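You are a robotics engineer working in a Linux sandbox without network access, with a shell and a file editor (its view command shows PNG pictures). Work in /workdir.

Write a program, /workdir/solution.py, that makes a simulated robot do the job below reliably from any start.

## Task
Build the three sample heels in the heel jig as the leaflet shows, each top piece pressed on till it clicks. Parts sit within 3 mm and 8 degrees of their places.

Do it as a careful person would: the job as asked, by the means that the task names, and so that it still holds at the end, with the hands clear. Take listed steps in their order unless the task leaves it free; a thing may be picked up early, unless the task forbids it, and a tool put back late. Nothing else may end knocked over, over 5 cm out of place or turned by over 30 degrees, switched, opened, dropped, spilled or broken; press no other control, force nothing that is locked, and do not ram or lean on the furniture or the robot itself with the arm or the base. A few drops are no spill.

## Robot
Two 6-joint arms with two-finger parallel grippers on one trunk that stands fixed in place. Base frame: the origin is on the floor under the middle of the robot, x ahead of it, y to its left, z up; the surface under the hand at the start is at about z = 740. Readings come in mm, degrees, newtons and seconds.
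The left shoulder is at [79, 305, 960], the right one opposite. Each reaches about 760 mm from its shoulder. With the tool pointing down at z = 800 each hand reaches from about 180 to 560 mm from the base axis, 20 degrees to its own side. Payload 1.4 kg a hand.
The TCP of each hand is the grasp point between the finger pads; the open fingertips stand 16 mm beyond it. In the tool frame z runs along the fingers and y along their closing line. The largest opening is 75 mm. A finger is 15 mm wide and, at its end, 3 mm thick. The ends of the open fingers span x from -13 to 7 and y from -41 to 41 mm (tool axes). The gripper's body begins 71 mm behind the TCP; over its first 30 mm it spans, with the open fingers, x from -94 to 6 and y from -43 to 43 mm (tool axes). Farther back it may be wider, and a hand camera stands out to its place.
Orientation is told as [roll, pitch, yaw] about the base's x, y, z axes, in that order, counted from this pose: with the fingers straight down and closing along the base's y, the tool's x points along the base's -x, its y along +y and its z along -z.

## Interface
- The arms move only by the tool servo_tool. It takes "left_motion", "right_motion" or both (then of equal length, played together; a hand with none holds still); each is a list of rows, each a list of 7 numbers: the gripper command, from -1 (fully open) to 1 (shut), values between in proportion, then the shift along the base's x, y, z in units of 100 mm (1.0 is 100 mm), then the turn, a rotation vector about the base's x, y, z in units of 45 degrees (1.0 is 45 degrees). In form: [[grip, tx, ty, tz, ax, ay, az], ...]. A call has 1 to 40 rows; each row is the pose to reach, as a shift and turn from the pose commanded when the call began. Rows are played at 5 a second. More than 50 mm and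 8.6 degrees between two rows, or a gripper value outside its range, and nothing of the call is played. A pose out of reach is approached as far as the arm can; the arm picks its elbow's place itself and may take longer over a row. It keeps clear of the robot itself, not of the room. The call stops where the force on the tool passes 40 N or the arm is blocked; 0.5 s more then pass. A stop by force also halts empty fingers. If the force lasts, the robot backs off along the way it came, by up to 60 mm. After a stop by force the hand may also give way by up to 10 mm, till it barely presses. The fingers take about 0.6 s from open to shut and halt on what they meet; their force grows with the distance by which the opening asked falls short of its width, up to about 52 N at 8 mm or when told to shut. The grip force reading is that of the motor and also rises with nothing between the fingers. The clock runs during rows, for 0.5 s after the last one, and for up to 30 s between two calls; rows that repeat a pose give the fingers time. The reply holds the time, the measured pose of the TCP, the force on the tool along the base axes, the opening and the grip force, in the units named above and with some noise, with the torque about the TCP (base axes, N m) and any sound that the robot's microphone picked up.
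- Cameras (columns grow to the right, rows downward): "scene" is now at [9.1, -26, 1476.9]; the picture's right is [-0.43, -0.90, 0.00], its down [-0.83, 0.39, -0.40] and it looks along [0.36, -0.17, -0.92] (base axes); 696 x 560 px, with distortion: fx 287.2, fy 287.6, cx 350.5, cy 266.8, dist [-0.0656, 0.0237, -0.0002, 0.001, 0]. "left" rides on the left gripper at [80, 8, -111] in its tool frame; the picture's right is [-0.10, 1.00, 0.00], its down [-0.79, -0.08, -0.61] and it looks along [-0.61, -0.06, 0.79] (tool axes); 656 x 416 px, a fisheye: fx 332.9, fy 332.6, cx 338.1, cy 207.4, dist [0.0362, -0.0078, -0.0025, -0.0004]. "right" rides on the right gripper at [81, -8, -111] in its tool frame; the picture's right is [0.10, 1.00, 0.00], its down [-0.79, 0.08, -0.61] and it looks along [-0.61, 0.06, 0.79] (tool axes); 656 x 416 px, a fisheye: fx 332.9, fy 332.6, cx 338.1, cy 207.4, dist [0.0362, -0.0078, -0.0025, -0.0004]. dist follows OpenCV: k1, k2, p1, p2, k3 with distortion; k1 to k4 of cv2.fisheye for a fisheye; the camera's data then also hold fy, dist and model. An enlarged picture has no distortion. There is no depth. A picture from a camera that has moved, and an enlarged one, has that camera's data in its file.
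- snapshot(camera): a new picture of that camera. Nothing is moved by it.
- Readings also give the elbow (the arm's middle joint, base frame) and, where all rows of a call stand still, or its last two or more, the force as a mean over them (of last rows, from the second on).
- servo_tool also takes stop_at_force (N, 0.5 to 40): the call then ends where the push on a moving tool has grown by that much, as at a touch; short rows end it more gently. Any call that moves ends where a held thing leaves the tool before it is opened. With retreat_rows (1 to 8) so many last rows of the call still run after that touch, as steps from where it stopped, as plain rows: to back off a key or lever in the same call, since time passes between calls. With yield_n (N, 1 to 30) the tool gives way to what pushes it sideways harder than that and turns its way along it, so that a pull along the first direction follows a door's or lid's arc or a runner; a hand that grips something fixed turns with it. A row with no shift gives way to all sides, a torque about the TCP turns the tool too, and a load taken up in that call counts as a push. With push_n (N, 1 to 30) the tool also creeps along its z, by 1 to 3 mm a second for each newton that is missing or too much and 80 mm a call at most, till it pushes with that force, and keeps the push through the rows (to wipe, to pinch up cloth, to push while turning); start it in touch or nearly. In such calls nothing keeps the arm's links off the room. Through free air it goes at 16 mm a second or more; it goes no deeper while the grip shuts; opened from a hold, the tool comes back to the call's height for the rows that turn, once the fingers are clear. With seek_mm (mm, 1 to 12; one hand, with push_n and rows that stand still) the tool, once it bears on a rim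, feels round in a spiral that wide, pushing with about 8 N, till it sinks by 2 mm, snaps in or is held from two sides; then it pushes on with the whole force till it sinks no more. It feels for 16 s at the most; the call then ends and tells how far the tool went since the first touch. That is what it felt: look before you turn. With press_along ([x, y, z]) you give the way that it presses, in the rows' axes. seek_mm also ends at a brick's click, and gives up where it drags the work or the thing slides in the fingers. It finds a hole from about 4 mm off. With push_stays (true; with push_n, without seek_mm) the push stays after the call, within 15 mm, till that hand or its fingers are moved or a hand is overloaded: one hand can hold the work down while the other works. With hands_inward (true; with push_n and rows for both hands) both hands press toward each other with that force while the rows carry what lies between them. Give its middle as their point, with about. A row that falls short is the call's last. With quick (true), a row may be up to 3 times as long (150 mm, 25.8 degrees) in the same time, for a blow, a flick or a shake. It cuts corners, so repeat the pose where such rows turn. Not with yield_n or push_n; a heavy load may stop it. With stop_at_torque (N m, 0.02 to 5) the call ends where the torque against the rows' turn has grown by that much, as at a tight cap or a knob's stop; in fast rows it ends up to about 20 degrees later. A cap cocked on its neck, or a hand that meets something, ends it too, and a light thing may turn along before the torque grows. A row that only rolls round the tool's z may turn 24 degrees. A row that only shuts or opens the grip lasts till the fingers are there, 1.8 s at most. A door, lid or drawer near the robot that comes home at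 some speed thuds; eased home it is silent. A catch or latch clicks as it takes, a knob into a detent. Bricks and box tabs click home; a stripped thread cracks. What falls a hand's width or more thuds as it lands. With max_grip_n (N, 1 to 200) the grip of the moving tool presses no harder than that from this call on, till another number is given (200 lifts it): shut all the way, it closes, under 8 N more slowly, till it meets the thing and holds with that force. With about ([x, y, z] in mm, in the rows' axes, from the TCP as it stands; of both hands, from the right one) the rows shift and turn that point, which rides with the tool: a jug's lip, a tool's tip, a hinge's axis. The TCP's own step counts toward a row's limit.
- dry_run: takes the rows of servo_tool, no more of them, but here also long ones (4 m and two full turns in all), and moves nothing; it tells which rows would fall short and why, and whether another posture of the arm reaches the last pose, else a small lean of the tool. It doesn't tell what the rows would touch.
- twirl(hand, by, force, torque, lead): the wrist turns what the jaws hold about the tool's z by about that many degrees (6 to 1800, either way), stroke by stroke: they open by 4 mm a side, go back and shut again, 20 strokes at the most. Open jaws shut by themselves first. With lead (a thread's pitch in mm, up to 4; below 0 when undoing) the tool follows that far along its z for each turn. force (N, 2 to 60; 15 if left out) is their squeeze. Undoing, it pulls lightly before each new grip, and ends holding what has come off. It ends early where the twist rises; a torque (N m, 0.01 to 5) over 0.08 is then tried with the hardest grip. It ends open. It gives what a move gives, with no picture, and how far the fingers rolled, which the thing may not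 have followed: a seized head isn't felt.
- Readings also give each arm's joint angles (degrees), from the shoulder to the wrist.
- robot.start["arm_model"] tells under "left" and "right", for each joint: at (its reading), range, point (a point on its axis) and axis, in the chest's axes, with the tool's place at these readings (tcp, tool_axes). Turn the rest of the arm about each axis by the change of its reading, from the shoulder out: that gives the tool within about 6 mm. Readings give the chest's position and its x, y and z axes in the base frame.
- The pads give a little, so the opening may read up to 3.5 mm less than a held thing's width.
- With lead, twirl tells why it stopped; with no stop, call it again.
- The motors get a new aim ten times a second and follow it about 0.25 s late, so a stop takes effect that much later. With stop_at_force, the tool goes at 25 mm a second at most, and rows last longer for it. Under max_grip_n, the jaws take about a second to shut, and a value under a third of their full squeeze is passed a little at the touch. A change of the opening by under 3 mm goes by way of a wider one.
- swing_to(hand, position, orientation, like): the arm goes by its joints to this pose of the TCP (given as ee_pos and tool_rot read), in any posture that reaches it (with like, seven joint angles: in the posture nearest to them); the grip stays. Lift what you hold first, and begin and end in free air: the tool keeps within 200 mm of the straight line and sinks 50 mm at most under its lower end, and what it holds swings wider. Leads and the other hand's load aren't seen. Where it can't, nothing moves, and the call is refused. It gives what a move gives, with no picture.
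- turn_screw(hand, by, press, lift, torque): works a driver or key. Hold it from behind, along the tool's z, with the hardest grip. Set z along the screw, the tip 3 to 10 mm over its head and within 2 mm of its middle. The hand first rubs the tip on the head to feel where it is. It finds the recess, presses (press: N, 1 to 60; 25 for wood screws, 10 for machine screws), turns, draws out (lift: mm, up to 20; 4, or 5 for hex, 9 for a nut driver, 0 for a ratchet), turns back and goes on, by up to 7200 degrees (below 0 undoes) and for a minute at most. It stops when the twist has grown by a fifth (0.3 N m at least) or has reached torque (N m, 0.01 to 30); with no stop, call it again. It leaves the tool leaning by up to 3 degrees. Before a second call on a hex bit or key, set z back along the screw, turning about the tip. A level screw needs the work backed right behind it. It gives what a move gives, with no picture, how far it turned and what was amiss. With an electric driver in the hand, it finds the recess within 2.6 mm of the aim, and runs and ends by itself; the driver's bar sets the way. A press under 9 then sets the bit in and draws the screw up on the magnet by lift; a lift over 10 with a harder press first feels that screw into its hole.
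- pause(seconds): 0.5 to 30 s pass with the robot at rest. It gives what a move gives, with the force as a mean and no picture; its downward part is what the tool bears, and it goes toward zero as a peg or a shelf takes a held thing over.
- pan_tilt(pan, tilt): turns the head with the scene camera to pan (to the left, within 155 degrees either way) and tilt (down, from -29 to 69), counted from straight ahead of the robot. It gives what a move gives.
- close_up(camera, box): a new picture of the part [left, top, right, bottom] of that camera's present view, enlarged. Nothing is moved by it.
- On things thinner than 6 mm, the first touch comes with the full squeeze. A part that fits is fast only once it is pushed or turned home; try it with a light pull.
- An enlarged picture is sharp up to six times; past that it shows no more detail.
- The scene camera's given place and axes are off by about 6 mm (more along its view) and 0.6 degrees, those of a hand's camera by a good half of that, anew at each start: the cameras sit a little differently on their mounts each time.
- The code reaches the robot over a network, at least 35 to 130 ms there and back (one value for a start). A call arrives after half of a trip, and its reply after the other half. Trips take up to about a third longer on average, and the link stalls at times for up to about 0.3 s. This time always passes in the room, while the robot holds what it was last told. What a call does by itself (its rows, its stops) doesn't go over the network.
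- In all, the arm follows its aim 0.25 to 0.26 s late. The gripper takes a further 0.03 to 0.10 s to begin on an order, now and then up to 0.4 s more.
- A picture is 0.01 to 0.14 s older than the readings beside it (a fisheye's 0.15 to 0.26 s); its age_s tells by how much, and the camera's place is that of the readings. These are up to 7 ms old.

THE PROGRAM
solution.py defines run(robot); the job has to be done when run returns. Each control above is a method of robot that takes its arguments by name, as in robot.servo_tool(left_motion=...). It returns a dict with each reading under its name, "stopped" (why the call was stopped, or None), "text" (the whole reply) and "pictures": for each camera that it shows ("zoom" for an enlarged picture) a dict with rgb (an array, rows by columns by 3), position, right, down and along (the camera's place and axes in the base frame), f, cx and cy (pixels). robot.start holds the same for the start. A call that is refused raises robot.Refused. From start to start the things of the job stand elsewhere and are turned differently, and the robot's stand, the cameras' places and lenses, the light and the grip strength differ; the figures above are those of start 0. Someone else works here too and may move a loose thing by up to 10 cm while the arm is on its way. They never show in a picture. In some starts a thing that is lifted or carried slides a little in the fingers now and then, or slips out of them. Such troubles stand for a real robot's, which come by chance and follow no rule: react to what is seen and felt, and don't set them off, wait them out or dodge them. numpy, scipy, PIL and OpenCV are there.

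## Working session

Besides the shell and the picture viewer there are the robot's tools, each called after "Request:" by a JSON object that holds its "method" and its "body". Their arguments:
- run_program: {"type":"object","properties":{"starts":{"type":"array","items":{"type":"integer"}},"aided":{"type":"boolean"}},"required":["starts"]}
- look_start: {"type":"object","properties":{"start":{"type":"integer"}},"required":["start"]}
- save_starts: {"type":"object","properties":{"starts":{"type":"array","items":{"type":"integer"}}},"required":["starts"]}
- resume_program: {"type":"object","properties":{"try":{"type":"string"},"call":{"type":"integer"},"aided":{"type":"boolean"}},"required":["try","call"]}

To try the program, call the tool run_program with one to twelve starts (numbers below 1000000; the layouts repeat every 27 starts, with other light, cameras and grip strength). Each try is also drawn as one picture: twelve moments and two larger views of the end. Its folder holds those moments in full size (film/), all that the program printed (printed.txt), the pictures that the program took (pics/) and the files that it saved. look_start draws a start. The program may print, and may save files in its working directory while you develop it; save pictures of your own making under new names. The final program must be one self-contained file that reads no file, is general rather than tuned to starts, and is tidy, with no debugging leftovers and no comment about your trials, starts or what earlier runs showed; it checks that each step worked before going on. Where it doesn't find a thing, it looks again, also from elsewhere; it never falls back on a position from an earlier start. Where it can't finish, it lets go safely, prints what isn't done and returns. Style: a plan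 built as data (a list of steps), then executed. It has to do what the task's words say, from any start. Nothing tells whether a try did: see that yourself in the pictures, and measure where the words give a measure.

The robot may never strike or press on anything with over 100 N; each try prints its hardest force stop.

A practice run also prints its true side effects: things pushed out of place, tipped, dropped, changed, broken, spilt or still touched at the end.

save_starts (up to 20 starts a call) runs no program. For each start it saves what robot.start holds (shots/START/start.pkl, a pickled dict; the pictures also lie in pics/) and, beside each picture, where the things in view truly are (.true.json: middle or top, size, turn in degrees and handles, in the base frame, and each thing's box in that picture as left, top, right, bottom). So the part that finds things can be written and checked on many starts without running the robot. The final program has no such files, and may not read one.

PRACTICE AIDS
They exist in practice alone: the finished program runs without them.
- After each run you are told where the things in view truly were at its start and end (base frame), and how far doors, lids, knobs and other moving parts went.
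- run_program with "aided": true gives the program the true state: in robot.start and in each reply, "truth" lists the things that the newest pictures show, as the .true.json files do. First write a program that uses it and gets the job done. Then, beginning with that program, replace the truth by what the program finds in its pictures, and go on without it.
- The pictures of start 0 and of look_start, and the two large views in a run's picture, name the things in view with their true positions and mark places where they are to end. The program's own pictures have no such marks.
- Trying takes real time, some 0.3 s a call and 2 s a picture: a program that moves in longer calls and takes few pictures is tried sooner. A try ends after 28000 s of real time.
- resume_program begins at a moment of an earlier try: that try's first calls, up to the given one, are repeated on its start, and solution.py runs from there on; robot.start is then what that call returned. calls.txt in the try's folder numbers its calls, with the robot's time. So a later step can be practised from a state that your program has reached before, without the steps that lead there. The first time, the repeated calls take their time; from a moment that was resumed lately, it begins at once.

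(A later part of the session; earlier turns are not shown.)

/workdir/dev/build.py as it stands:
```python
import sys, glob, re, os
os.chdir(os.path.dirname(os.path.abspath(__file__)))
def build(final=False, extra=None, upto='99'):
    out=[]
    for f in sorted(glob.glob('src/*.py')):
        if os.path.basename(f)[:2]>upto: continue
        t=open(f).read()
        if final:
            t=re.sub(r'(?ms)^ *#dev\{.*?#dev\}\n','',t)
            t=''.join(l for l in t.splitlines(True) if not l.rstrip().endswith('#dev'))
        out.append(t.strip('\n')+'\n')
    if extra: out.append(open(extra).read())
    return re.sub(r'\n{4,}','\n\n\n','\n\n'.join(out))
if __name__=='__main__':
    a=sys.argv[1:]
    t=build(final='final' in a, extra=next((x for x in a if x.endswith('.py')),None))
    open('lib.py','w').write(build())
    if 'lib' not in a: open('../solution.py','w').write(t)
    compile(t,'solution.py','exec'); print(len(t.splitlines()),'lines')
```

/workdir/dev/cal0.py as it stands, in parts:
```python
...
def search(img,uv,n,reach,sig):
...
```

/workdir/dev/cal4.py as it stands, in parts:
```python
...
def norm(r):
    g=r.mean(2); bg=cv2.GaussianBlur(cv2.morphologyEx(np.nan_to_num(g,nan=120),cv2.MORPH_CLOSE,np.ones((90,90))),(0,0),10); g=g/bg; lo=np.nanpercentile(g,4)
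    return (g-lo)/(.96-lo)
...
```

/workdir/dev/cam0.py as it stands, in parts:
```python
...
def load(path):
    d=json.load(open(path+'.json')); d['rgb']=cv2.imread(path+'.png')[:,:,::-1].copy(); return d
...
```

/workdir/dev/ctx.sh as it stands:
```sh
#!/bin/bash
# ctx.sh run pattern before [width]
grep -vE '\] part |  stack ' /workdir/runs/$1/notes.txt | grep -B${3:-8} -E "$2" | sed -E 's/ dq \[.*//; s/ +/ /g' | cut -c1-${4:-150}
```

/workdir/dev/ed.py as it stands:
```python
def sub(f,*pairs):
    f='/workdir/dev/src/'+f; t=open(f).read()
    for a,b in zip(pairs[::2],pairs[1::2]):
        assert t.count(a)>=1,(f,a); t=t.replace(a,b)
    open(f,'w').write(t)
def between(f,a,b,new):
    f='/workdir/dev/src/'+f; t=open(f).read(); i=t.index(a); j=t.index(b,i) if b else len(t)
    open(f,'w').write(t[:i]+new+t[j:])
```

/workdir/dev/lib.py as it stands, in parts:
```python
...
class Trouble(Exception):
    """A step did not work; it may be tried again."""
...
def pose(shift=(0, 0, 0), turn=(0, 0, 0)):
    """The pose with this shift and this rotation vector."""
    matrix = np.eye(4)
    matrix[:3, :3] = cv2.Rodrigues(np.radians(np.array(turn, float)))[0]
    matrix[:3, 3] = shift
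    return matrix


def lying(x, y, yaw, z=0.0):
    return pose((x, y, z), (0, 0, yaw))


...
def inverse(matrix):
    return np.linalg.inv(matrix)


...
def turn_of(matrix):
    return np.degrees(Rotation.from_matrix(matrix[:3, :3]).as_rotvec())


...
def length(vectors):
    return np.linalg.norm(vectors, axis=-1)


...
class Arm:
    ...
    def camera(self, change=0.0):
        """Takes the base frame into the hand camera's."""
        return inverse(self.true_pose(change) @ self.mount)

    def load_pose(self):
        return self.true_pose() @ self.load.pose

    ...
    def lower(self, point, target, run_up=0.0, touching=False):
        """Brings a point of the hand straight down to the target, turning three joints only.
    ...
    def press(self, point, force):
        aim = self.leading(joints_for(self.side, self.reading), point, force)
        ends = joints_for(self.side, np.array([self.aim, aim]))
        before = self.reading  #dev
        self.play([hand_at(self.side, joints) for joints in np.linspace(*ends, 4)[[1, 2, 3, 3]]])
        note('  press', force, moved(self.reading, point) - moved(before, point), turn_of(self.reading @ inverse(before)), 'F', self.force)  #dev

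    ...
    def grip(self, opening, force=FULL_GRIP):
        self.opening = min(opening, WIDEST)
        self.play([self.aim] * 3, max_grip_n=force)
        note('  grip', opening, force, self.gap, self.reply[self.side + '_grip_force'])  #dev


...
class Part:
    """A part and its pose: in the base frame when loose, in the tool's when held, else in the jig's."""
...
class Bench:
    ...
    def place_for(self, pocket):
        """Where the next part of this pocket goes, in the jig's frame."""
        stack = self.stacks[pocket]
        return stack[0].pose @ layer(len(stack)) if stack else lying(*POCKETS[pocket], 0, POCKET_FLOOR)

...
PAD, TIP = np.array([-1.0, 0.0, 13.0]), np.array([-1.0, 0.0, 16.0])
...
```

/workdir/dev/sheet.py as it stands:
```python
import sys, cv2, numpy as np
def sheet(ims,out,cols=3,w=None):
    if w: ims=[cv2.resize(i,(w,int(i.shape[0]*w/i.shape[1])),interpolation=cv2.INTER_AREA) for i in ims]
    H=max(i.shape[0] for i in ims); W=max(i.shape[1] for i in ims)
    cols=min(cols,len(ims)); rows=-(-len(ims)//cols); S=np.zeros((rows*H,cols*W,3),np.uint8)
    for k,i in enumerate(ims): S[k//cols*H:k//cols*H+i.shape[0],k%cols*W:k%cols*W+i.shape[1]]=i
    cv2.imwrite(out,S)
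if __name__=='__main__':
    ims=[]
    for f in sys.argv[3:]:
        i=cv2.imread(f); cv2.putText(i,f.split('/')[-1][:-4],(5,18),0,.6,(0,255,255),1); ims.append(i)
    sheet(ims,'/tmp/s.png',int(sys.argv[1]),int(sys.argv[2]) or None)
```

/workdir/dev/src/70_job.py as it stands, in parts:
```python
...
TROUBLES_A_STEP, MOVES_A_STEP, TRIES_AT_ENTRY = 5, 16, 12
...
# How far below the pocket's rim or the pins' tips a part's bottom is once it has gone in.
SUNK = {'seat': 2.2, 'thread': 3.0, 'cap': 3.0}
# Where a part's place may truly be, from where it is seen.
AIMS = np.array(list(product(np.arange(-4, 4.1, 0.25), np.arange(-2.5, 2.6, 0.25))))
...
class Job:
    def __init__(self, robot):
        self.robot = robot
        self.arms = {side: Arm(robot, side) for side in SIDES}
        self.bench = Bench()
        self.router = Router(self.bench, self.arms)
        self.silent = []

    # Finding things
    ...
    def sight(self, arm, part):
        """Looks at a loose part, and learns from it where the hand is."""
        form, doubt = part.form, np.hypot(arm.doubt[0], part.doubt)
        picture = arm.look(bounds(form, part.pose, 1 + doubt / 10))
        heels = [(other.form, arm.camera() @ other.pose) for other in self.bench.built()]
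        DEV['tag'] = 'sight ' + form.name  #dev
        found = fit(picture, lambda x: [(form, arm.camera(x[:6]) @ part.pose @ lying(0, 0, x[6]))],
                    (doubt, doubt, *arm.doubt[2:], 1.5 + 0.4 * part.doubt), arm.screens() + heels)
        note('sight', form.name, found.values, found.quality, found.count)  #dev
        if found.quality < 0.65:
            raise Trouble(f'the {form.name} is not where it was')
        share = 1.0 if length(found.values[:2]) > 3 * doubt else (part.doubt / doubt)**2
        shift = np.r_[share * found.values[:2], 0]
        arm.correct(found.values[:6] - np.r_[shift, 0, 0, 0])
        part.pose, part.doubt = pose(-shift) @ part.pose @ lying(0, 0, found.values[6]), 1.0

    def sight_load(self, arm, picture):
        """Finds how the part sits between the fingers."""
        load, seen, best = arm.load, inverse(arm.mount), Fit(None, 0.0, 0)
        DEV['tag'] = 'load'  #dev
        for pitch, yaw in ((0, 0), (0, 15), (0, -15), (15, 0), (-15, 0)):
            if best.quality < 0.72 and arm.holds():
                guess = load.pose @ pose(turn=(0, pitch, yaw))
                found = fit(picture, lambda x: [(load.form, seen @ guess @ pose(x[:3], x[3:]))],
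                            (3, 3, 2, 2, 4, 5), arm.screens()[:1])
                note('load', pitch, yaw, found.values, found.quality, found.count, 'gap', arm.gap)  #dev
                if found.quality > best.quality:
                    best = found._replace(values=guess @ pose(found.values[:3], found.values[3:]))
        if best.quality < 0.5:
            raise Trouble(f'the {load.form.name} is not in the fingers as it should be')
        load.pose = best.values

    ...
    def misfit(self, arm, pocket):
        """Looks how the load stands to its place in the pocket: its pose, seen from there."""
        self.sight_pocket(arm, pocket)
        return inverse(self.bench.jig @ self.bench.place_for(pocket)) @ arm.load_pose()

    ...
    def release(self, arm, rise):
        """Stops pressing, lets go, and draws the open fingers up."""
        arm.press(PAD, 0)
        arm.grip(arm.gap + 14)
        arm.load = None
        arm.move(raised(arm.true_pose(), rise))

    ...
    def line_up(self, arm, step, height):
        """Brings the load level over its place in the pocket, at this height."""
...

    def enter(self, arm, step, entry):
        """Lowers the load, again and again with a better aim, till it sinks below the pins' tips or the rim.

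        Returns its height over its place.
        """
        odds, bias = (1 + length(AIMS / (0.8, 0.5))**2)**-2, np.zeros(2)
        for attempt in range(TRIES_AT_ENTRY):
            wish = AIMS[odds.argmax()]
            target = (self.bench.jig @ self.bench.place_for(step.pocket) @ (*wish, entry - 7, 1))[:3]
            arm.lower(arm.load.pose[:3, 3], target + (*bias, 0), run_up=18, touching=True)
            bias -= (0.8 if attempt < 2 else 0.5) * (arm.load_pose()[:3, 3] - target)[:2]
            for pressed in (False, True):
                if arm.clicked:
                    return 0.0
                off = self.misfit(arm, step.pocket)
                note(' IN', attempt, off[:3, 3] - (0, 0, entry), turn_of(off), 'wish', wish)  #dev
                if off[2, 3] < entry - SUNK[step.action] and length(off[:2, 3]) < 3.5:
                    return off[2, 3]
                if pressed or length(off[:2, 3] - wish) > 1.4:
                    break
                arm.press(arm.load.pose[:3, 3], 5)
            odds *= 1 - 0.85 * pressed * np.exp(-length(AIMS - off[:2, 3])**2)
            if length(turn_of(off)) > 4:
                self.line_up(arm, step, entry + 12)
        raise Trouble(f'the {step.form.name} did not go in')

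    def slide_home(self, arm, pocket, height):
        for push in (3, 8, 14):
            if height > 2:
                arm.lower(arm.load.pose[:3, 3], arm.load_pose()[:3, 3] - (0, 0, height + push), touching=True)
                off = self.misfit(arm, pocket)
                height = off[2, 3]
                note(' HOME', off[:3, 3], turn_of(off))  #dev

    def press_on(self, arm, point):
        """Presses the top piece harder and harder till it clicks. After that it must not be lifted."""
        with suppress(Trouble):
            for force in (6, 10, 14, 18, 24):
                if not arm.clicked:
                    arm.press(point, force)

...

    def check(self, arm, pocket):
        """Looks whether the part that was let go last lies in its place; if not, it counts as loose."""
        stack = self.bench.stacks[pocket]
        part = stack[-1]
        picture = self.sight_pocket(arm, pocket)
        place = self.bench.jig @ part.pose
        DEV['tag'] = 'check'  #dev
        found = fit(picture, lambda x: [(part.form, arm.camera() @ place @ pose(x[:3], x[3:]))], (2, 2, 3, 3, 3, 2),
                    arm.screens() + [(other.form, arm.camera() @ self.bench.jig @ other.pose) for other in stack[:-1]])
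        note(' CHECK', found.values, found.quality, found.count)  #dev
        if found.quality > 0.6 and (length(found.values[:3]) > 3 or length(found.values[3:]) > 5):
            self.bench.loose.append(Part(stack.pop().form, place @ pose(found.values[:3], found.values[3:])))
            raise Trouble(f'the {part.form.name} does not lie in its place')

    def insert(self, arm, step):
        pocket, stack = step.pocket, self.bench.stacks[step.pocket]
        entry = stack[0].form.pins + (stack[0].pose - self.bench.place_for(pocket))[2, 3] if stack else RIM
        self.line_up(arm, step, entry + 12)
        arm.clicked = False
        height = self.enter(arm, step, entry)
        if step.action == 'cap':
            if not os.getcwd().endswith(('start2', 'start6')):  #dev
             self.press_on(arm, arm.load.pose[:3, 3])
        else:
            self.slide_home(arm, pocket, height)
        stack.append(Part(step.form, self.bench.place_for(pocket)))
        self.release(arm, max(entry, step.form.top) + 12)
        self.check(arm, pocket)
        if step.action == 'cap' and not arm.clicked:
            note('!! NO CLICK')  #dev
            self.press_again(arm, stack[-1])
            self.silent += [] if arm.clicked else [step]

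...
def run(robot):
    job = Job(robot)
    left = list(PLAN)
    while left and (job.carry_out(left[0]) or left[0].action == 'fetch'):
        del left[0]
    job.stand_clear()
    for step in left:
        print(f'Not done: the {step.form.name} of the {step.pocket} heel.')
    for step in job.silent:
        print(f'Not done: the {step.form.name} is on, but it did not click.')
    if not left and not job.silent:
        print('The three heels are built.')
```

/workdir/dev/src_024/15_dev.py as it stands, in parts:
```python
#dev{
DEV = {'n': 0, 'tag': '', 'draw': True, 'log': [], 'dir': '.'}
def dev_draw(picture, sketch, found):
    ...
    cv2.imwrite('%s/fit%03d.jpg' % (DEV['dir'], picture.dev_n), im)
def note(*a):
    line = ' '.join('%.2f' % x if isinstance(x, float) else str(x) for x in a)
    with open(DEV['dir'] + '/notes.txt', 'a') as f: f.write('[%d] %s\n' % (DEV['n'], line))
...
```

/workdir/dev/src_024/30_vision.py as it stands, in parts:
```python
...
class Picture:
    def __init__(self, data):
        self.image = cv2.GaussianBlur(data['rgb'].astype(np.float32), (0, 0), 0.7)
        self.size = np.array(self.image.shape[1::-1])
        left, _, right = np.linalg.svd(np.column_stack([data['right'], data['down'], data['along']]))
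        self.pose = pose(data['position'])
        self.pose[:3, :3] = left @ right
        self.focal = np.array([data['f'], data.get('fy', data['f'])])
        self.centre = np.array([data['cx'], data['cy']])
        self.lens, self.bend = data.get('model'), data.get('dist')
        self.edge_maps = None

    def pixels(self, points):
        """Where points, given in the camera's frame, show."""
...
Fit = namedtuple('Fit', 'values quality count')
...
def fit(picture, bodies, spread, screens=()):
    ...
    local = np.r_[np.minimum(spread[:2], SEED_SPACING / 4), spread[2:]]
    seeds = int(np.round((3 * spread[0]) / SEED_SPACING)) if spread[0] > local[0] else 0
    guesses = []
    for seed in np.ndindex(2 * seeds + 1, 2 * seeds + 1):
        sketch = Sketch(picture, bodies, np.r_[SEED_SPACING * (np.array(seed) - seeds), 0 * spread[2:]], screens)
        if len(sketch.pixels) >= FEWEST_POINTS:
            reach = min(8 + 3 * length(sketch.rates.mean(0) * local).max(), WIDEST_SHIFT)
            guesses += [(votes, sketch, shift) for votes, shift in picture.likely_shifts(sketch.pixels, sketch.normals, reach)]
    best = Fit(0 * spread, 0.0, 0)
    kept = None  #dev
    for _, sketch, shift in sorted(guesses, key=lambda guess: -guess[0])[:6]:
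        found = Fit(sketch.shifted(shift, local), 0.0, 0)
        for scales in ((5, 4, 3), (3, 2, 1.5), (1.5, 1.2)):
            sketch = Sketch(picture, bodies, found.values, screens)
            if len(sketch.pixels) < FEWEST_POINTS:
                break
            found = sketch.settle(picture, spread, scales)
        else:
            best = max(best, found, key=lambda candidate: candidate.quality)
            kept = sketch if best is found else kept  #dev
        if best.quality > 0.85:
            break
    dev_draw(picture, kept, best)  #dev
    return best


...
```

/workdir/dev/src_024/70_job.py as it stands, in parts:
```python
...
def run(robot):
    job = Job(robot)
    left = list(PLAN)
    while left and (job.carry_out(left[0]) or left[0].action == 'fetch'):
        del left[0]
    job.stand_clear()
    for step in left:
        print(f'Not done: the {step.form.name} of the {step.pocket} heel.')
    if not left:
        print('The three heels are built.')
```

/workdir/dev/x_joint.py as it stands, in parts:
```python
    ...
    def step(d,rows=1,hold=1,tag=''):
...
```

```bash
cd /workdir/dev && R=../runs/025_start5; python3 sheet.py 2 760 $R/fit142.jpg $R/fit143.jpg $R/fit144.jpg $R/fit145.jpg; ./ctx.sh 025_start5 '^\[143\] load' 12 150; ls $R/pics | tail -3
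```

```text
[140] pocket LOW [ 0.79 -0.36 -2.09 -0.03 0.26 0.05 0.2 -1.02 0.37 0.39] 0.80 358
[140] CHECK [ 0.01 0. -0. -0.02 -0.09 -0. ] 0.93 97
[140] == STEP cap MEDIUM grey top piece right 0.00 18.00 [ 399.48 -343.37] False 1.20 t 881.50
[140] move [2.91 1.68 5.4 ] [-0.04 -0.89 -0.15] F [ 3.1 0.4 -1. ] sur [-0.32 0.87 0.22 -0.28 0.05 -0.47]
[141] sight grey top piece [-1.65 -4.69 1.73 0.21 -0.05 -0.02 0.01] 0.98 91
[141] move [-1.74 -0.35 -1.22] [-0.05 0.37 -0.18] F [1.1 1.3 1.7] sur [ 0.05 -0.16 -0.09 -0.13 0. -0.11]
[142] sight grey top piece [ 0.42 0.19 0.26 0.04 -0.03 -0. 0.02] 0.99 91
[142] move [ 0.04 -0.58 0.06] [-0.14 -0.21 -0.07] F [-0.7 -0.1 2.6] sur [ 0. 0.13 -0. 0.33 0.12 -0. ]
[142] DOWN [ 0.08 -0.62 0.08]
[142] grip 0 14 40.80 15.30
[142] grip 0 200 40.40 56.90
[142] move [-3.5 0.24 -4.93] [-0.22 0.48 -0.13] F [-1. -0.9 -0.2] sur [-0.25 -0.28 -0.64 0.34 -0. -0.41]
[143] load 0 0 [2.45 0.04 0.14 0.23 0.07 1.24] 0.84 68 gap 40.40
592_zoom.png
597_zoom.json
597_zoom.png
```

View /tmp/s.png

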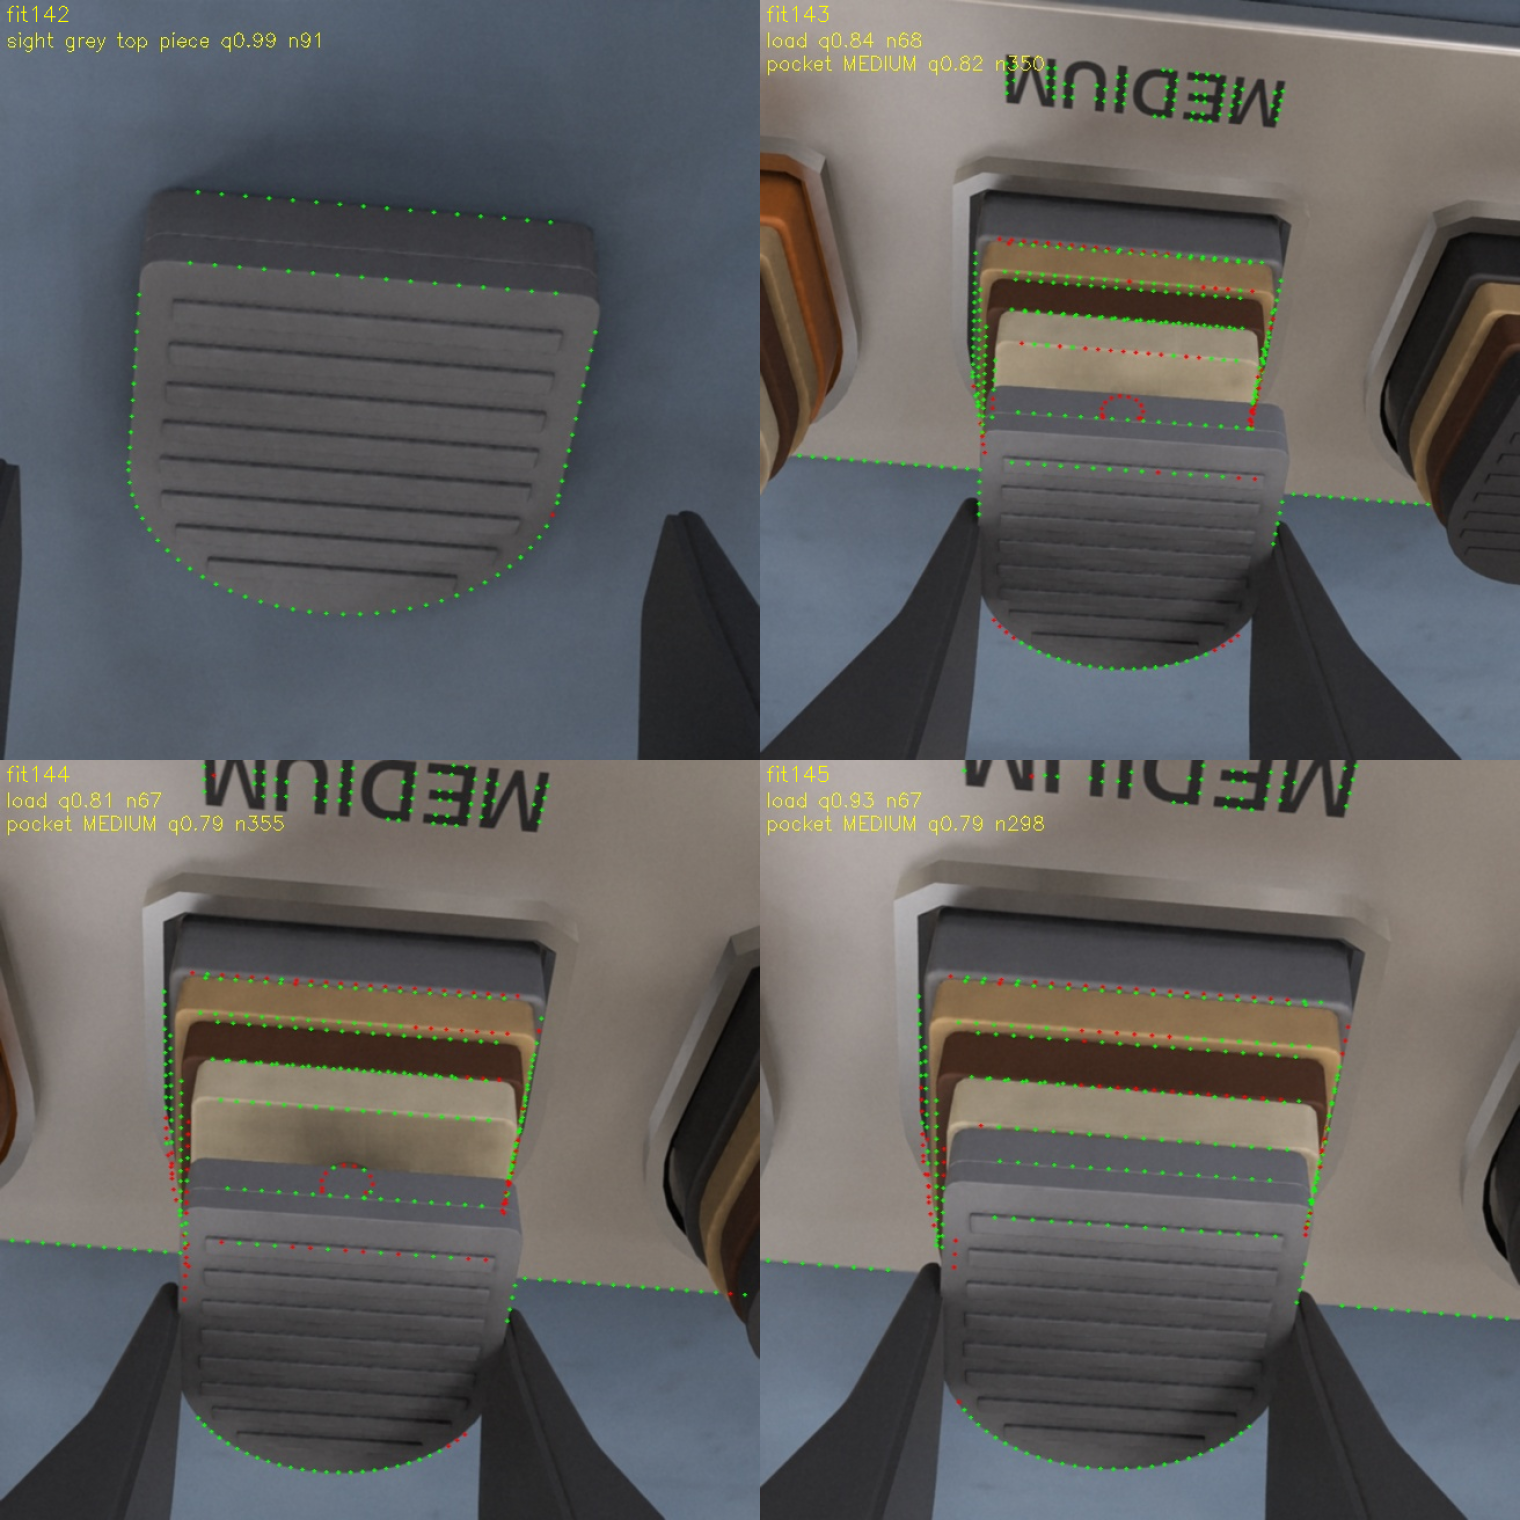

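```bash
cd /workdir/dev && grep -E ' IN |== STEP|load|TIPS' ../runs/025_start3/notes.txt | sed -E 's/ +/ /g' | grep -B40 ' IN 10 ' | cut -c1-120
```

```text
[114] TIPS 0.99 [ 3.18 -0.04 1.97]
[115] load 0 0 [-0.03 0.02 0.09 -0.03 -0.04 0.02] 1.00 100 gap 40.30
[116] load 0 0 [-0.05 -0.03 -0. -0. -0. -0.01] 1.00 99 gap 40.30
[116] IN 0 [-0.58 -0.38 -6.65] [-0.89 1.15 0.04] wish [0. 0.]
[117] load 0 0 [-1.22 0.05 1.19 -0.19 0.34 -0.35] 0.77 101 gap 40.30
[118] load 0 0 [ 0.17 0.03 -0.09 -0.09 0.13 0.06] 0.85 101 gap 40.30
[119] load 0 0 [ 0.16 -0.03 -0.19 0.04 -0.17 0.05] 0.84 100 gap 40.30
[120] == STEP cap LOW black top piece right 0.00 10.00 [ 260.9 -461.79] False 20.54 t 716.90
[123] load 0 0 [ 0.22 0.06 -0.7 0.04 -0.23 -0.05] 0.99 75 gap 44.00
[123] TIPS 0.99 [ 1.36 -0.05 1.99]
[124] load 0 0 [-0.09 -0.02 0.1 0.06 0.06 0.03] 0.97 75 gap 44.00
[125] == STEP cap MEDIUM grey top piece right 0.00 10.00 [ 284.65 -305.99] False 3.22 t 745.70
[128] load 0 0 [-0.23 -0. 0.16 -0.66 -0.08 0.61] 1.00 68 gap 40.30
[128] TIPS 0.74 [2.06 0.01 1.92]
[129] load 0 0 [ 0.07 -0.01 -0.12 -0.09 -0.08 -0.06] 1.00 68 gap 40.30
[130] load 0 0 [ 0.01 0.02 0.06 -0.06 -0.02 -0.03] 1.00 68 gap 40.30
[130] IN 0 [ 0.53 1.02 -2.63] [-0.59 -0.24 0.95] wish [0. 0.]
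[131] load 0 0 [ 0.03 0. -0.03 0.04 -0.03 0.06] 1.00 69 gap 40.30
[131] IN 0 [ 0.78 0.79 -2.97] [-0.35 -0.3 0.97] wish [0. 0.]
[132] load 0 0 [ 0.02 0. 0.01 0.13 -0.04 0.13] 1.00 69 gap 40.30
[132] IN 1 [3.2 0.39 0.15] [-0.56 -2.02 1.84] wish [0. 0.]
[133] load 0 0 [ 0.02 -0.03 -0.12 -0.08 0.02 -0.12] 0.98 68 gap 40.30
[133] IN 2 [-1.08 0.01 -2.2 ] [-0.42 0.46 0.71] wish [0. 0.]
[134] load 0 0 [-0.01 0.04 0.14 -0. -0.07 0.03] 1.00 68 gap 40.30
[134] IN 2 [-0.95 -0.04 -2.57] [-0.46 0.39 0.79] wish [0. 0.]
[135] load 0 0 [-0.02 0.02 0.01 -0.03 0.01 -0.03] 0.98 69 gap 40.30
[135] IN 3 [ 1.44 1.03 -2.56] [-0.28 -0.04 0.85] wish [0. 0.]
[136] load 0 0 [ 0.01 -0.03 -0.06 -0.02 0.06 -0.03] 1.00 69 gap 40.30
[136] IN 4 [-1.19 -0.78 -2.29] [-0.67 0.72 1.32] wish [0. 0.]
[137] load 0 0 [-0.1 0.01 0.11 -0.11 0.08 -0.07] 1.00 69 gap 40.30
[137] IN 5 [-1.59 -0.84 -2.06] [-0.72 0.92 1.28] wish [0. 0.]
[138] load 0 0 [ 0.18 -0. -0.22 0.04 -0.18 0.05] 0.97 69 gap 40.30
[138] IN 6 [ 1.75 0.67 -2.66] [-0.31 0.16 0.8 ] wish [0. 0.]
[139] load 0 0 [-0.14 -0.01 0.21 0.17 0.1 0.12] 1.00 69 gap 40.30
[139] IN 7 [ 1.97 -0.03 1.59] [-0.66 -0.45 1.92] wish [0. 0.]
[140] load 0 0 [ 0.02 -0.04 -0.09 0. -0.01 0.02] 1.00 68 gap 40.30
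[140] IN 8 [-1.68 -0.11 -2.08] [-0.57 1.27 1.01] wish [0. 0.]
[141] load 0 0 [ 0.02 0.01 0.01 -0. -0.01 -0.04] 1.00 68 gap 40.30
[141] IN 9 [-1.38 -0.51 -2.13] [-0.66 1.12 0.91] wish [0. 0.]
[142] load 0 0 [-0.07 0.03 0.08 -0.21 0.07 -0.16] 1.00 68 gap 40.30
[142] IN 10 [ 0.18 -0.34 -4.92] [-0.96 1.1 1.24] wish [0. 0.]
```

```bash
cd /workdir/runs && for f in 02[345]_start*/notes.txt; do awk '/== STEP/{p="low"} /  move/{p="low"} / press /{p=$3} /snap/{getline n; if (n ~ / press /){split(n,a," "); p=a[3]} else p="low"; printf "%s ",p}' $f; done; echo; python3 - <<'E'
import glob,re,numpy as np
np.set_printoptions(precision=2,suppress=True,linewidth=200)
V=[]
for f in glob.glob('/workdir/runs/02[345]_start*/notes.txt'):
    for l in open(f):
        m=re.search(r'CHECK \[(.*)\] (\S+) (\d+)',l)
        if m: V.append([*map(float,m[1].split()),float(m[2]),int(m[3])])
V=np.array(V); n=np.linalg.norm(V[:,:3],axis=1); a=np.linalg.norm(V[:,3:6],axis=1)
print(len(V),np.percentile(n,[50,90,97]),np.percentile(a,[50,90,97]),np.percentile(V[:,6],[1,5,50]))
print(V[np.argsort(-n)[:10]])
print(V[np.argsort(V[:,6])[:5]])
E
```

```text
6 5 low 5 5 5 5 6 5 5 low 5 5 5 5 5 5 6 6 6 low 6 6 5 6 5 5 5 6 5 6 6 
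166 [0.21 0.72 1.65] [0.2  1.   1.76] [0.75 0.79 0.88]
[[ -0.96  -1.11   6.16   1.12   0.85   0.75   0.74  69.  ]
 [ -0.91  -0.68   2.87  -0.09   0.11  -0.02   0.98  72.  ]
 [ -1.18   0.14   1.6   -1.1    1.23  -0.62   0.76  82.  ]
 [ -0.96   0.14   1.54  -0.96   0.68  -0.49   0.82  77.  ]
 [ -0.36  -0.24   1.69   0.07  -0.13  -0.13   0.99  87.  ]
 [ -1.36   0.19   0.9   -0.47   0.1   -0.2    0.79  86.  ]
 [ -1.11  -0.22   1.08   0.36   0.86   0.4    0.81  80.  ]
 [ -1.06   0.32   0.9   -0.39   0.53  -0.26   0.86  85.  ]
 [ -0.86  -0.16   1.04  -0.13   0.09  -0.02   0.76 161.  ]
 [ -0.77  -0.11   0.89  -0.1    0.37   0.04   0.8  191.  ]]
[[ -0.13  -0.12   0.96  -0.18   2.36   0.31   0.69 158.  ]
 [ -0.96  -1.11   6.16   1.12   0.85   0.75   0.74  69.  ]
 [ -0.53  -0.19   0.68   0.16  -0.32   0.04   0.75  76.  ]
 [ -0.86  -0.16   1.04  -0.13   0.09  -0.02   0.76 161.  ]
 [ -1.18   0.14   1.6   -1.1    1.23  -0.62   0.76  82.  ]]
```

```bash
cd /workdir/dev && python3 - <<'E'
from ed import *
between('70_job.py','    def enter(self, arm, step, entry):','    def check(self, arm, pocket):','''    def enter(self, arm, step, entry):
        """Lowers the load, again and again with a better aim, till it goes in; then brings it home."""
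        def has_sunk():
            note(' IN', attempt, off[:3, 3] - (0, 0, entry), turn_of(off), 'wish', wish)  #dev
            return arm.clicked or off[2, 3] < entry - SUNK[step.action] and length(off[:2, 3]) < 3.5

        odds, bias = (1 + length(AIMS / (0.8, 0.5))**2)**-2, np.zeros(2)
        for attempt in range(TRIES_AT_ENTRY):
            wish = AIMS[odds.argmax()]
            target = (self.bench.jig @ self.bench.place_for(step.pocket) @ (*wish, entry - 7, 1))[:3]
            arm.lower(arm.load.pose[:3, 3], target + (*bias, 0), run_up=18, touching=True)
            bias -= (0.8 if attempt < 2 else 0.5) * (arm.load_pose()[:3, 3] - target)[:2]
            off = self.misfit(arm, step.pocket)
            if not has_sunk() and length(off[:2, 3] - wish) < 1.4:
                arm.press(arm.load.pose[:3, 3], 5)
                off = self.misfit(arm, step.pocket)
                odds *= 1 - 0.85 * np.exp(-length(AIMS - off[:2, 3])**2)
            if has_sunk():
                if step.action != 'cap':
                    return self.slide_home(arm, step.pocket, off[2, 3])
                if self.press_on(arm):
                    return None
            if length(turn_of(off)) > 4:
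                self.line_up(arm, step, entry + 12)
        raise Trouble(f'the {step.form.name} did not go in')

    def slide_home(self, arm, pocket, height):
        for push in (3, 8, 14):
            if height > 2:
                arm.lower(arm.load.pose[:3, 3], arm.load_pose()[:3, 3] - (0, 0, height + push), touching=True)
                off = self.misfit(arm, pocket)
                height = off[2, 3]
                note(' HOME', off[:3, 3], turn_of(off))  #dev

    @staticmethod
    def press_on(arm):
        """Presses the top piece harder and harder, and tells whether it has clicked."""
        for force in (6, 10, 15):
            if not arm.clicked:
                arm.press(arm.load.pose[:3, 3], force)
        if not arm.clicked: note('!! NO CLICK')  #dev
        return arm.clicked

''')
between('70_job.py','        height = self.enter(arm, step, entry)\n','    # Steps','''        try:
            self.enter(arm, step, entry)
        except Trouble:
            # A top piece that has clicked must be let go, or the whole heel would be lifted with it.
            if not arm.clicked:
                raise
        stack.append(Part(step.form, self.bench.place_for(pocket)))
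        self.release(arm, max(entry, step.form.top) + 12)
        if not arm.clicked:
            self.check(arm, pocket)

''')
sub('70_job.py',"        self.silent = []\n","",
"""    for step in job.silent:
        print(f'Not done: the {step.form.name} is on, but it did not click.')
    if not left and not job.silent:
""","    if not left:\n",
"'cap': 3.0}","'cap': 1.8}",
"""                note('load', pitch""","""                dev_dump(picture, 'load', load.form, seen @ guess, seen @ guess @ pose(found.values[:3], found.values[3:]), arm.gap, seen, found.quality)  #dev
                note('load', pitch""",
"""        note('sight', form.name""","""        dev_dump(picture, 'sight', form, arm.camera() @ part.pose, arm.camera(found.values[:6]) @ part.pose @ lying(0, 0, found.values[6]), arm.gap, inverse(arm.mount), found.quality)  #dev
        note('sight', form.name""")
sub('15_dev.py',"def note(*a):","""def dev_dump(picture, tag, form, *rest):
    with open(DEV['dir'] + '/dump.pkl', 'ab') as f: pickle.dump((picture.index, DEV['n'], tag, form.name, *rest), f)
def note(*a):""")
sub('30_vision.py',"        self.edge_maps = None\n","        self.edge_maps = None\n        self.index = DEV['zooms'] = DEV.get('zooms', 0) + (not self.lens)  #dev\n",
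"""    best = Fit(0 * spread, 0.0, 0)
""","""            guesses += [(np.inf, sketch, np.zeros(2))] if not seeds else []
    best = Fit(0 * spread, 0.0, 0)
""","best.quality > 0.85","best.quality > 0.95")
E
python3 build.py; grep -n "def release" -A8 src/70_job.py
```

```text
1599 lines
191:    def release(self, arm, rise):
192-        """Stops pressing, lets go, and draws the open fingers up."""
193-        arm.press(PAD, 0)
194-        arm.grip(arm.gap + 14)
195-        arm.load = None
196-        arm.move(raised(arm.true_pose(), rise))
197-
198-    def put_down(self, arm, spot):
199-        """Lowers the load onto a spot of the table until the hand feels it there, and lets go."""
```

```bash
cd /workdir/dev && python3 - <<'E'
from ed import *
sub('70_job.py',"""        arm.press(PAD, 0)
        arm.grip(arm.gap + 14)
        arm.load = None
""","""        arm.load = None
        with suppress(Trouble):
            arm.press(PAD, 0)
        arm.grip(arm.gap + 14)
""")
E
python3 build.py
```

```text
1600 lines
```

Request:
{"method": "run_program", "body": {"starts": [7,8,10,11,12,14]}}

```text
start 7: the program ran to its end; ended at 1372 s after 630 calls; force stops 0; side effects: none; picture: runs/026_start7/film.png
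truly, at the start (base frame, mm): low heel seat middle [247.0, -77.0, 758.0], turned -135.0 degrees; large lift middle [557.0, 150.0, 744.0], turned -162.0 degrees; middling lift middle [456.0, 188.0, 744.0], turned 22.0 degrees; medium heel seat middle [332.0, -196.0, 762.0], turned 165.0 degrees; large lift middle [591.0, -153.0, 744.0], turned -144.0 degrees; middling lift middle [357.0, -55.0, 744.0], turned 175.0 degrees; small lift middle [586.0, 15.0, 744.0], turned -71.0 degrees; high heel seat middle [429.0, -423.0, 766.0], turned 19.0 degrees; large lift middle [267.0, 197.0, 744.0], turned 97.0 degrees; middling lift middle [518.0, -482.0, 744.0], turned 4.0 degrees; small lift middle [296.0, -555.0, 744.0], turned 129.0 degrees; tiny lift middle [466.0, 322.0, 744.0], turned 93.0 degrees; top piece middle [285.0, -408.0, 744.0], turned -152.0 degrees; top piece middle [604.0, -322.0, 744.0], turned -72.0 degrees; top piece middle [360.0, 62.0, 744.0], turned 102.0 degrees
truly, at the end (base frame, mm): low heel seat middle [473.0, -5.0, 766.0], turned -89.0 degrees; large lift middle [472.0, -5.0, 767.0], turned -90.0 degrees; middling lift middle [471.0, -90.0, 775.0], turned -90.0 degrees; medium heel seat middle [473.0, -90.0, 770.0], turned -90.0 degrees; large lift middle [472.0, -89.0, 767.0], turned -90.0 degrees; middling lift middle [471.0, -5.0, 775.0], turned -90.0 degrees; small lift middle [471.0, -176.0, 783.0], turned -90.0 degrees; high heel seat middle [473.0, -176.0, 774.0], turned -91.0 degrees; large lift middle [473.0, -176.0, 767.0], turned -90.0 degrees; middling lift middle [472.0, -176.0, 775.0], turned -90.0 degrees; small lift middle [471.0, -90.0, 783.0], turned -90.0 degrees; tiny lift middle [470.0, -176.0, 791.0], turned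 -91.0 degrees; top piece middle [470.0, -5.0, 784.0], turned -90.0 degrees; top piece middle [469.0, -90.0, 792.0], turned -90.0 degrees; top piece middle [469.0, -176.0, 800.0], turned -90.0 degrees
The three heels are built.

start 8: the program ran to its end; ended at 957 s after 484 calls; force stops 0; side effects: none; picture: runs/026_start8/film.png
truly, at the start (base frame, mm): low heel seat middle [358.0, 284.0, 758.0], turned 23.0 degrees; large lift middle [600.0, 7.0, 744.0], turned 143.0 degrees; middling lift middle [608.0, 242.0, 744.0], turned 178.0 degrees; medium heel seat middle [327.0, -123.0, 762.0], turned 76.0 degrees; large lift middle [622.0, -108.0, 744.0], turned 15.0 degrees; middling lift middle [303.0, 179.0, 744.0], turned 67.0 degrees; small lift middle [294.0, 477.0, 744.0], turned 81.0 degrees; high heel seat middle [290.0, -429.0, 766.0], turned 27.0 degrees; large lift middle [321.0, 22.0, 744.0], turned 46.0 degrees; middling lift middle [527.0, -145.0, 744.0], turned -17.0 degrees; small lift middle [512.0, -278.0, 744.0], turned -36.0 degrees; tiny lift middle [446.0, 344.0, 744.0], turned -154.0 degrees; top piece middle [409.0, -338.0, 744.0], turned 99.0 degrees; top piece middle [276.0, -230.0, 744.0], turned 136.0 degrees; top piece middle [560.0, 118.0, 744.0], turned 160.0 degrees
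truly, at the end (base frame, mm): low heel seat middle [474.0, 145.0, 766.0], turned -90.0 degrees; large lift middle [473.0, 145.0, 767.0], turned -90.0 degrees; middling lift middle [472.0, -24.0, 775.0], turned -90.0 degrees; medium heel seat middle [473.0, 60.0, 770.0], turned -90.0 degrees; large lift middle [473.0, -24.0, 767.0], turned -90.0 degrees; middling lift middle [472.0, 146.0, 775.0], turned -91.0 degrees; small lift middle [471.0, -25.0, 783.0], turned -90.0 degrees; high heel seat middle [473.0, -25.0, 774.0], turned -90.0 degrees; large lift middle [472.0, 60.0, 767.0], turned -90.0 degrees; middling lift middle [471.0, 60.0, 775.0], turned -90.0 degrees; small lift middle [470.0, 60.0, 783.0], turned -90.0 degrees; tiny lift middle [470.0, -25.0, 791.0], turned -90.0 degrees; top piece middle [471.0, 145.0, 784.0], turned -91.0 degrees; top piece middle [469.0, 60.0, 792.0], turned -91.0 degrees; top piece middle [469.0, -25.0, 800.0], turned -90.0 degrees
The three heels are built.

start 10: the program ran to its end; ended at 930 s after 474 calls; force stops 0; side effects: none; picture: runs/026_start10/film.png
truly, at the start (base frame, mm): low heel seat middle [394.0, 262.0, 758.0], turned 140.0 degrees; large lift middle [536.0, 221.0, 744.0], turned 67.0 degrees; middling lift middle [517.0, 393.0, 744.0], turned 58.0 degrees; medium heel seat middle [304.0, -366.0, 762.0], turned 2.0 degrees; large lift middle [611.0, -29.0, 744.0], turned -49.0 degrees; middling lift middle [283.0, 131.0, 744.0], turned -52.0 degrees; small lift middle [280.0, 287.0, 744.0], turned 124.0 degrees; high heel seat middle [386.0, -250.0, 766.0], turned -170.0 degrees; large lift middle [345.0, -84.0, 744.0], turned -120.0 degrees; middling lift middle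 [473.0, -260.0, 744.0], turned 82.0 degrees; small lift middle [269.0, -268.0, 744.0], turned -60.0 degrees; tiny lift middle [626.0, 103.0, 744.0], turned -24.0 degrees; top piece middle [597.0, -197.0, 744.0], turned -142.0 degrees; top piece middle [340.0, 14.0, 744.0], turned 85.0 degrees; top piece middle [373.0, 147.0, 744.0], turned 19.0 degrees
truly, at the end (base frame, mm): low heel seat middle [473.0, 46.0, 766.0], turned -90.0 degrees; large lift middle [473.0, -126.0, 767.0], turned -91.0 degrees; middling lift middle [472.0, -40.0, 775.0], turned -90.0 degrees; medium heel seat middle [473.0, -41.0, 770.0], turned -90.0 degrees; large lift middle [473.0, -40.0, 767.0], turned -90.0 degrees; middling lift middle [472.0, -126.0, 775.0], turned -91.0 degrees; small lift middle [471.0, -40.0, 783.0], turned -90.0 degrees; high heel seat middle [473.0, -126.0, 774.0], turned -92.0 degrees; large lift middle [473.0, 45.0, 767.0], turned -90.0 degrees; middling lift middle [471.0, 46.0, 775.0], turned -90.0 degrees; small lift middle [471.0, -126.0, 783.0], turned -91.0 degrees; tiny lift middle [470.0, -126.0, 791.0], turned -92.0 degrees; top piece middle [471.0, 46.0, 784.0], turned -89.0 degrees; top piece middle [470.0, -41.0, 792.0], turned -90.0 degrees; top piece middle [469.0, -125.0, 800.0], turned -91.0 degrees
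The three heels are built.

start 11: the program ran to its end; ended at 947 s after 481 calls; force stops 0; side effects: none; picture: runs/026_start11/film.png
truly, at the start (base frame, mm): low heel seat middle [617.0, -13.0, 758.0], turned -128.0 degrees; large lift middle [639.0, 287.0, 744.0], turned -3.0 degrees; middling lift middle [543.0, 104.0, 744.0], turned 21.0 degrees; medium heel seat middle [288.0, -132.0, 762.0], turned -31.0 degrees; large lift middle [321.0, -469.0, 744.0], turned 77.0 degrees; middling lift middle [275.0, 81.0, 744.0], turned -161.0 degrees; small lift middle [517.0, 277.0, 744.0], turned 145.0 degrees; high heel seat middle [595.0, -214.0, 766.0], turned -123.0 degrees; large lift middle [369.0, -344.0, 744.0], turned -23.0 degrees; middling lift middle [502.0, -590.0, 744.0], turned 177.0 degrees; small lift middle [268.0, -295.0, 744.0], turned 170.0 degrees; tiny lift middle [623.0, 118.0, 744.0], turned -173.0 degrees; top piece middle [494.0, -473.0, 744.0], turned 69.0 degrees; top piece middle [586.0, -322.0, 744.0], turned 73.0 degrees; top piece middle [361.0, -31.0, 744.0], turned 100.0 degrees
truly, at the end (base frame, mm): low heel seat middle [473.0, -56.0, 766.0], turned -90.0 degrees; large lift middle [472.0, -226.0, 767.0], turned -90.0 degrees; middling lift middle [471.0, -226.0, 775.0], turned -90.0 degrees; medium heel seat middle [473.0, -140.0, 770.0], turned -91.0 degrees; large lift middle [473.0, -140.0, 767.0], turned -91.0 degrees; middling lift middle [472.0, -56.0, 775.0], turned -90.0 degrees; small lift middle [470.0, -226.0, 783.0], turned -90.0 degrees; high heel seat middle [473.0, -225.0, 774.0], turned -90.0 degrees; large lift middle [473.0, -56.0, 767.0], turned -90.0 degrees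; middling lift middle [472.0, -140.0, 775.0], turned -91.0 degrees; small lift middle [471.0, -140.0, 783.0], turned -91.0 degrees; tiny lift middle [469.0, -225.0, 791.0], turned -90.0 degrees; top piece middle [471.0, -56.0, 784.0], turned -90.0 degrees; top piece middle [470.0, -140.0, 792.0], turned -91.0 degrees; top piece middle [468.0, -225.0, 800.0], turned -90.0 degrees
The three heels are built.

start 12: the program ran to its end; ended at 1019 s after 533 calls; force stops 0; side effects: none; picture: runs/026_start12/film.png
truly, at the start (base frame, mm): low heel seat middle [494.0, 139.0, 758.0], turned 38.0 degrees; large lift middle [293.0, -11.0, 744.0], turned -136.0 degrees; middling lift middle [378.0, 143.0, 744.0], turned -23.0 degrees; medium heel seat middle [532.0, -151.0, 762.0], turned 94.0 degrees; large lift middle [236.0, -311.0, 744.0], turned 146.0 degrees; middling lift middle [216.0, 197.0, 744.0], turned 135.0 degrees; small lift middle [360.0, 310.0, 744.0], turned 145.0 degrees; high heel seat middle [259.0, -117.0, 766.0], turned 133.0 degrees; large lift middle [207.0, 109.0, 744.0], turned -79.0 degrees; middling lift middle [620.0, -484.0, 744.0], turned -60.0 degrees; small lift middle [382.0, -280.0, 744.0], turned 80.0 degrees; tiny lift middle [386.0, 224.0, 744.0], turned -126.0 degrees; top piece middle [588.0, -224.0, 744.0], turned 79.0 degrees; top piece middle [440.0, -396.0, 744.0], turned 171.0 degrees; top piece middle [518.0, 297.0, 744.0], turned 122.0 degrees
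truly, at the end (base frame, mm): low heel seat middle [424.0, -5.0, 766.0], turned -90.0 degrees; large lift middle [423.0, -5.0, 767.0], turned -90.0 degrees; middling lift middle [422.0, -5.0, 775.0], turned -90.0 degrees; medium heel seat middle [423.0, -90.0, 770.0], turned -91.0 degrees; large lift middle [422.0, -90.0, 767.0], turned -90.0 degrees; middling lift middle [422.0, -176.0, 775.0], turned -91.0 degrees; small lift middle [421.0, -176.0, 783.0], turned -91.0 degrees; high heel seat middle [423.0, -176.0, 774.0], turned -90.0 degrees; large lift middle [423.0, -176.0, 767.0], turned -91.0 degrees; middling lift middle [421.0, -90.0, 775.0], turned -90.0 degrees; small lift middle [420.0, -90.0, 783.0], turned -90.0 degrees; tiny lift middle [420.0, -176.0, 791.0], turned -91.0 degrees; top piece middle [421.0, -5.0, 784.0], turned -90.0 degrees; top piece middle [419.0, -90.0, 792.0], turned -91.0 degrees; top piece middle [419.0, -176.0, 800.0], turned -90.0 degrees
Trouble: the tiny lift is not where it was.
The three heels are built.

start 14: the program ran to its end; ended at 916 s after 475 calls; force stops 0; side effects: none; picture: runs/026_start14/film.png
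truly, at the start (base frame, mm): low heel seat middle [361.0, 102.0, 758.0], turned 5.0 degrees; large lift middle [387.0, 265.0, 744.0], turned 140.0 degrees; middling lift middle [450.0, 410.0, 744.0], turned -86.0 degrees; medium heel seat middle [320.0, -208.0, 762.0], turned 36.0 degrees; large lift middle [522.0, -218.0, 744.0], turned -156.0 degrees; middling lift middle [653.0, 322.0, 744.0], turned 90.0 degrees; small lift middle [534.0, 310.0, 744.0], turned 70.0 degrees; high heel seat middle [627.0, -289.0, 766.0], turned 56.0 degrees; large lift middle [338.0, 369.0, 744.0], turned 58.0 degrees; middling lift middle [540.0, -435.0, 744.0], turned 175.0 degrees; small lift middle [348.0, 8.0, 744.0], turned -108.0 degrees; tiny lift middle [317.0, 493.0, 744.0], turned -115.0 degrees; top piece middle [651.0, -85.0, 744.0], turned -74.0 degrees; top piece middle [399.0, -107.0, 744.0], turned -64.0 degrees; top piece middle [380.0, 182.0, 744.0], turned -54.0 degrees
truly, at the end (base frame, mm): low heel seat middle [523.0, 145.0, 766.0], turned -91.0 degrees; large lift middle [522.0, -25.0, 767.0], turned -90.0 degrees; middling lift middle [521.0, 145.0, 775.0], turned -90.0 degrees; medium heel seat middle [523.0, 61.0, 770.0], turned -90.0 degrees; large lift middle [523.0, 61.0, 767.0], turned -90.0 degrees; middling lift middle [520.0, -24.0, 775.0], turned -90.0 degrees; small lift middle [520.0, -25.0, 783.0], turned -90.0 degrees; high heel seat middle [523.0, -25.0, 774.0], turned -90.0 degrees; large lift middle [522.0, 145.0, 767.0], turned -90.0 degrees; middling lift middle [522.0, 61.0, 775.0], turned -90.0 degrees; small lift middle [521.0, 61.0, 783.0], turned -90.0 degrees; tiny lift middle [519.0, -25.0, 791.0], turned -90.0 degrees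; top piece middle [520.0, 145.0, 784.0], turned -91.0 degrees; top piece middle [520.0, 61.0, 792.0], turned -89.0 degrees; top piece middle [518.0, -25.0, 800.0], turned -91.0 degrees
The three heels are built.
```

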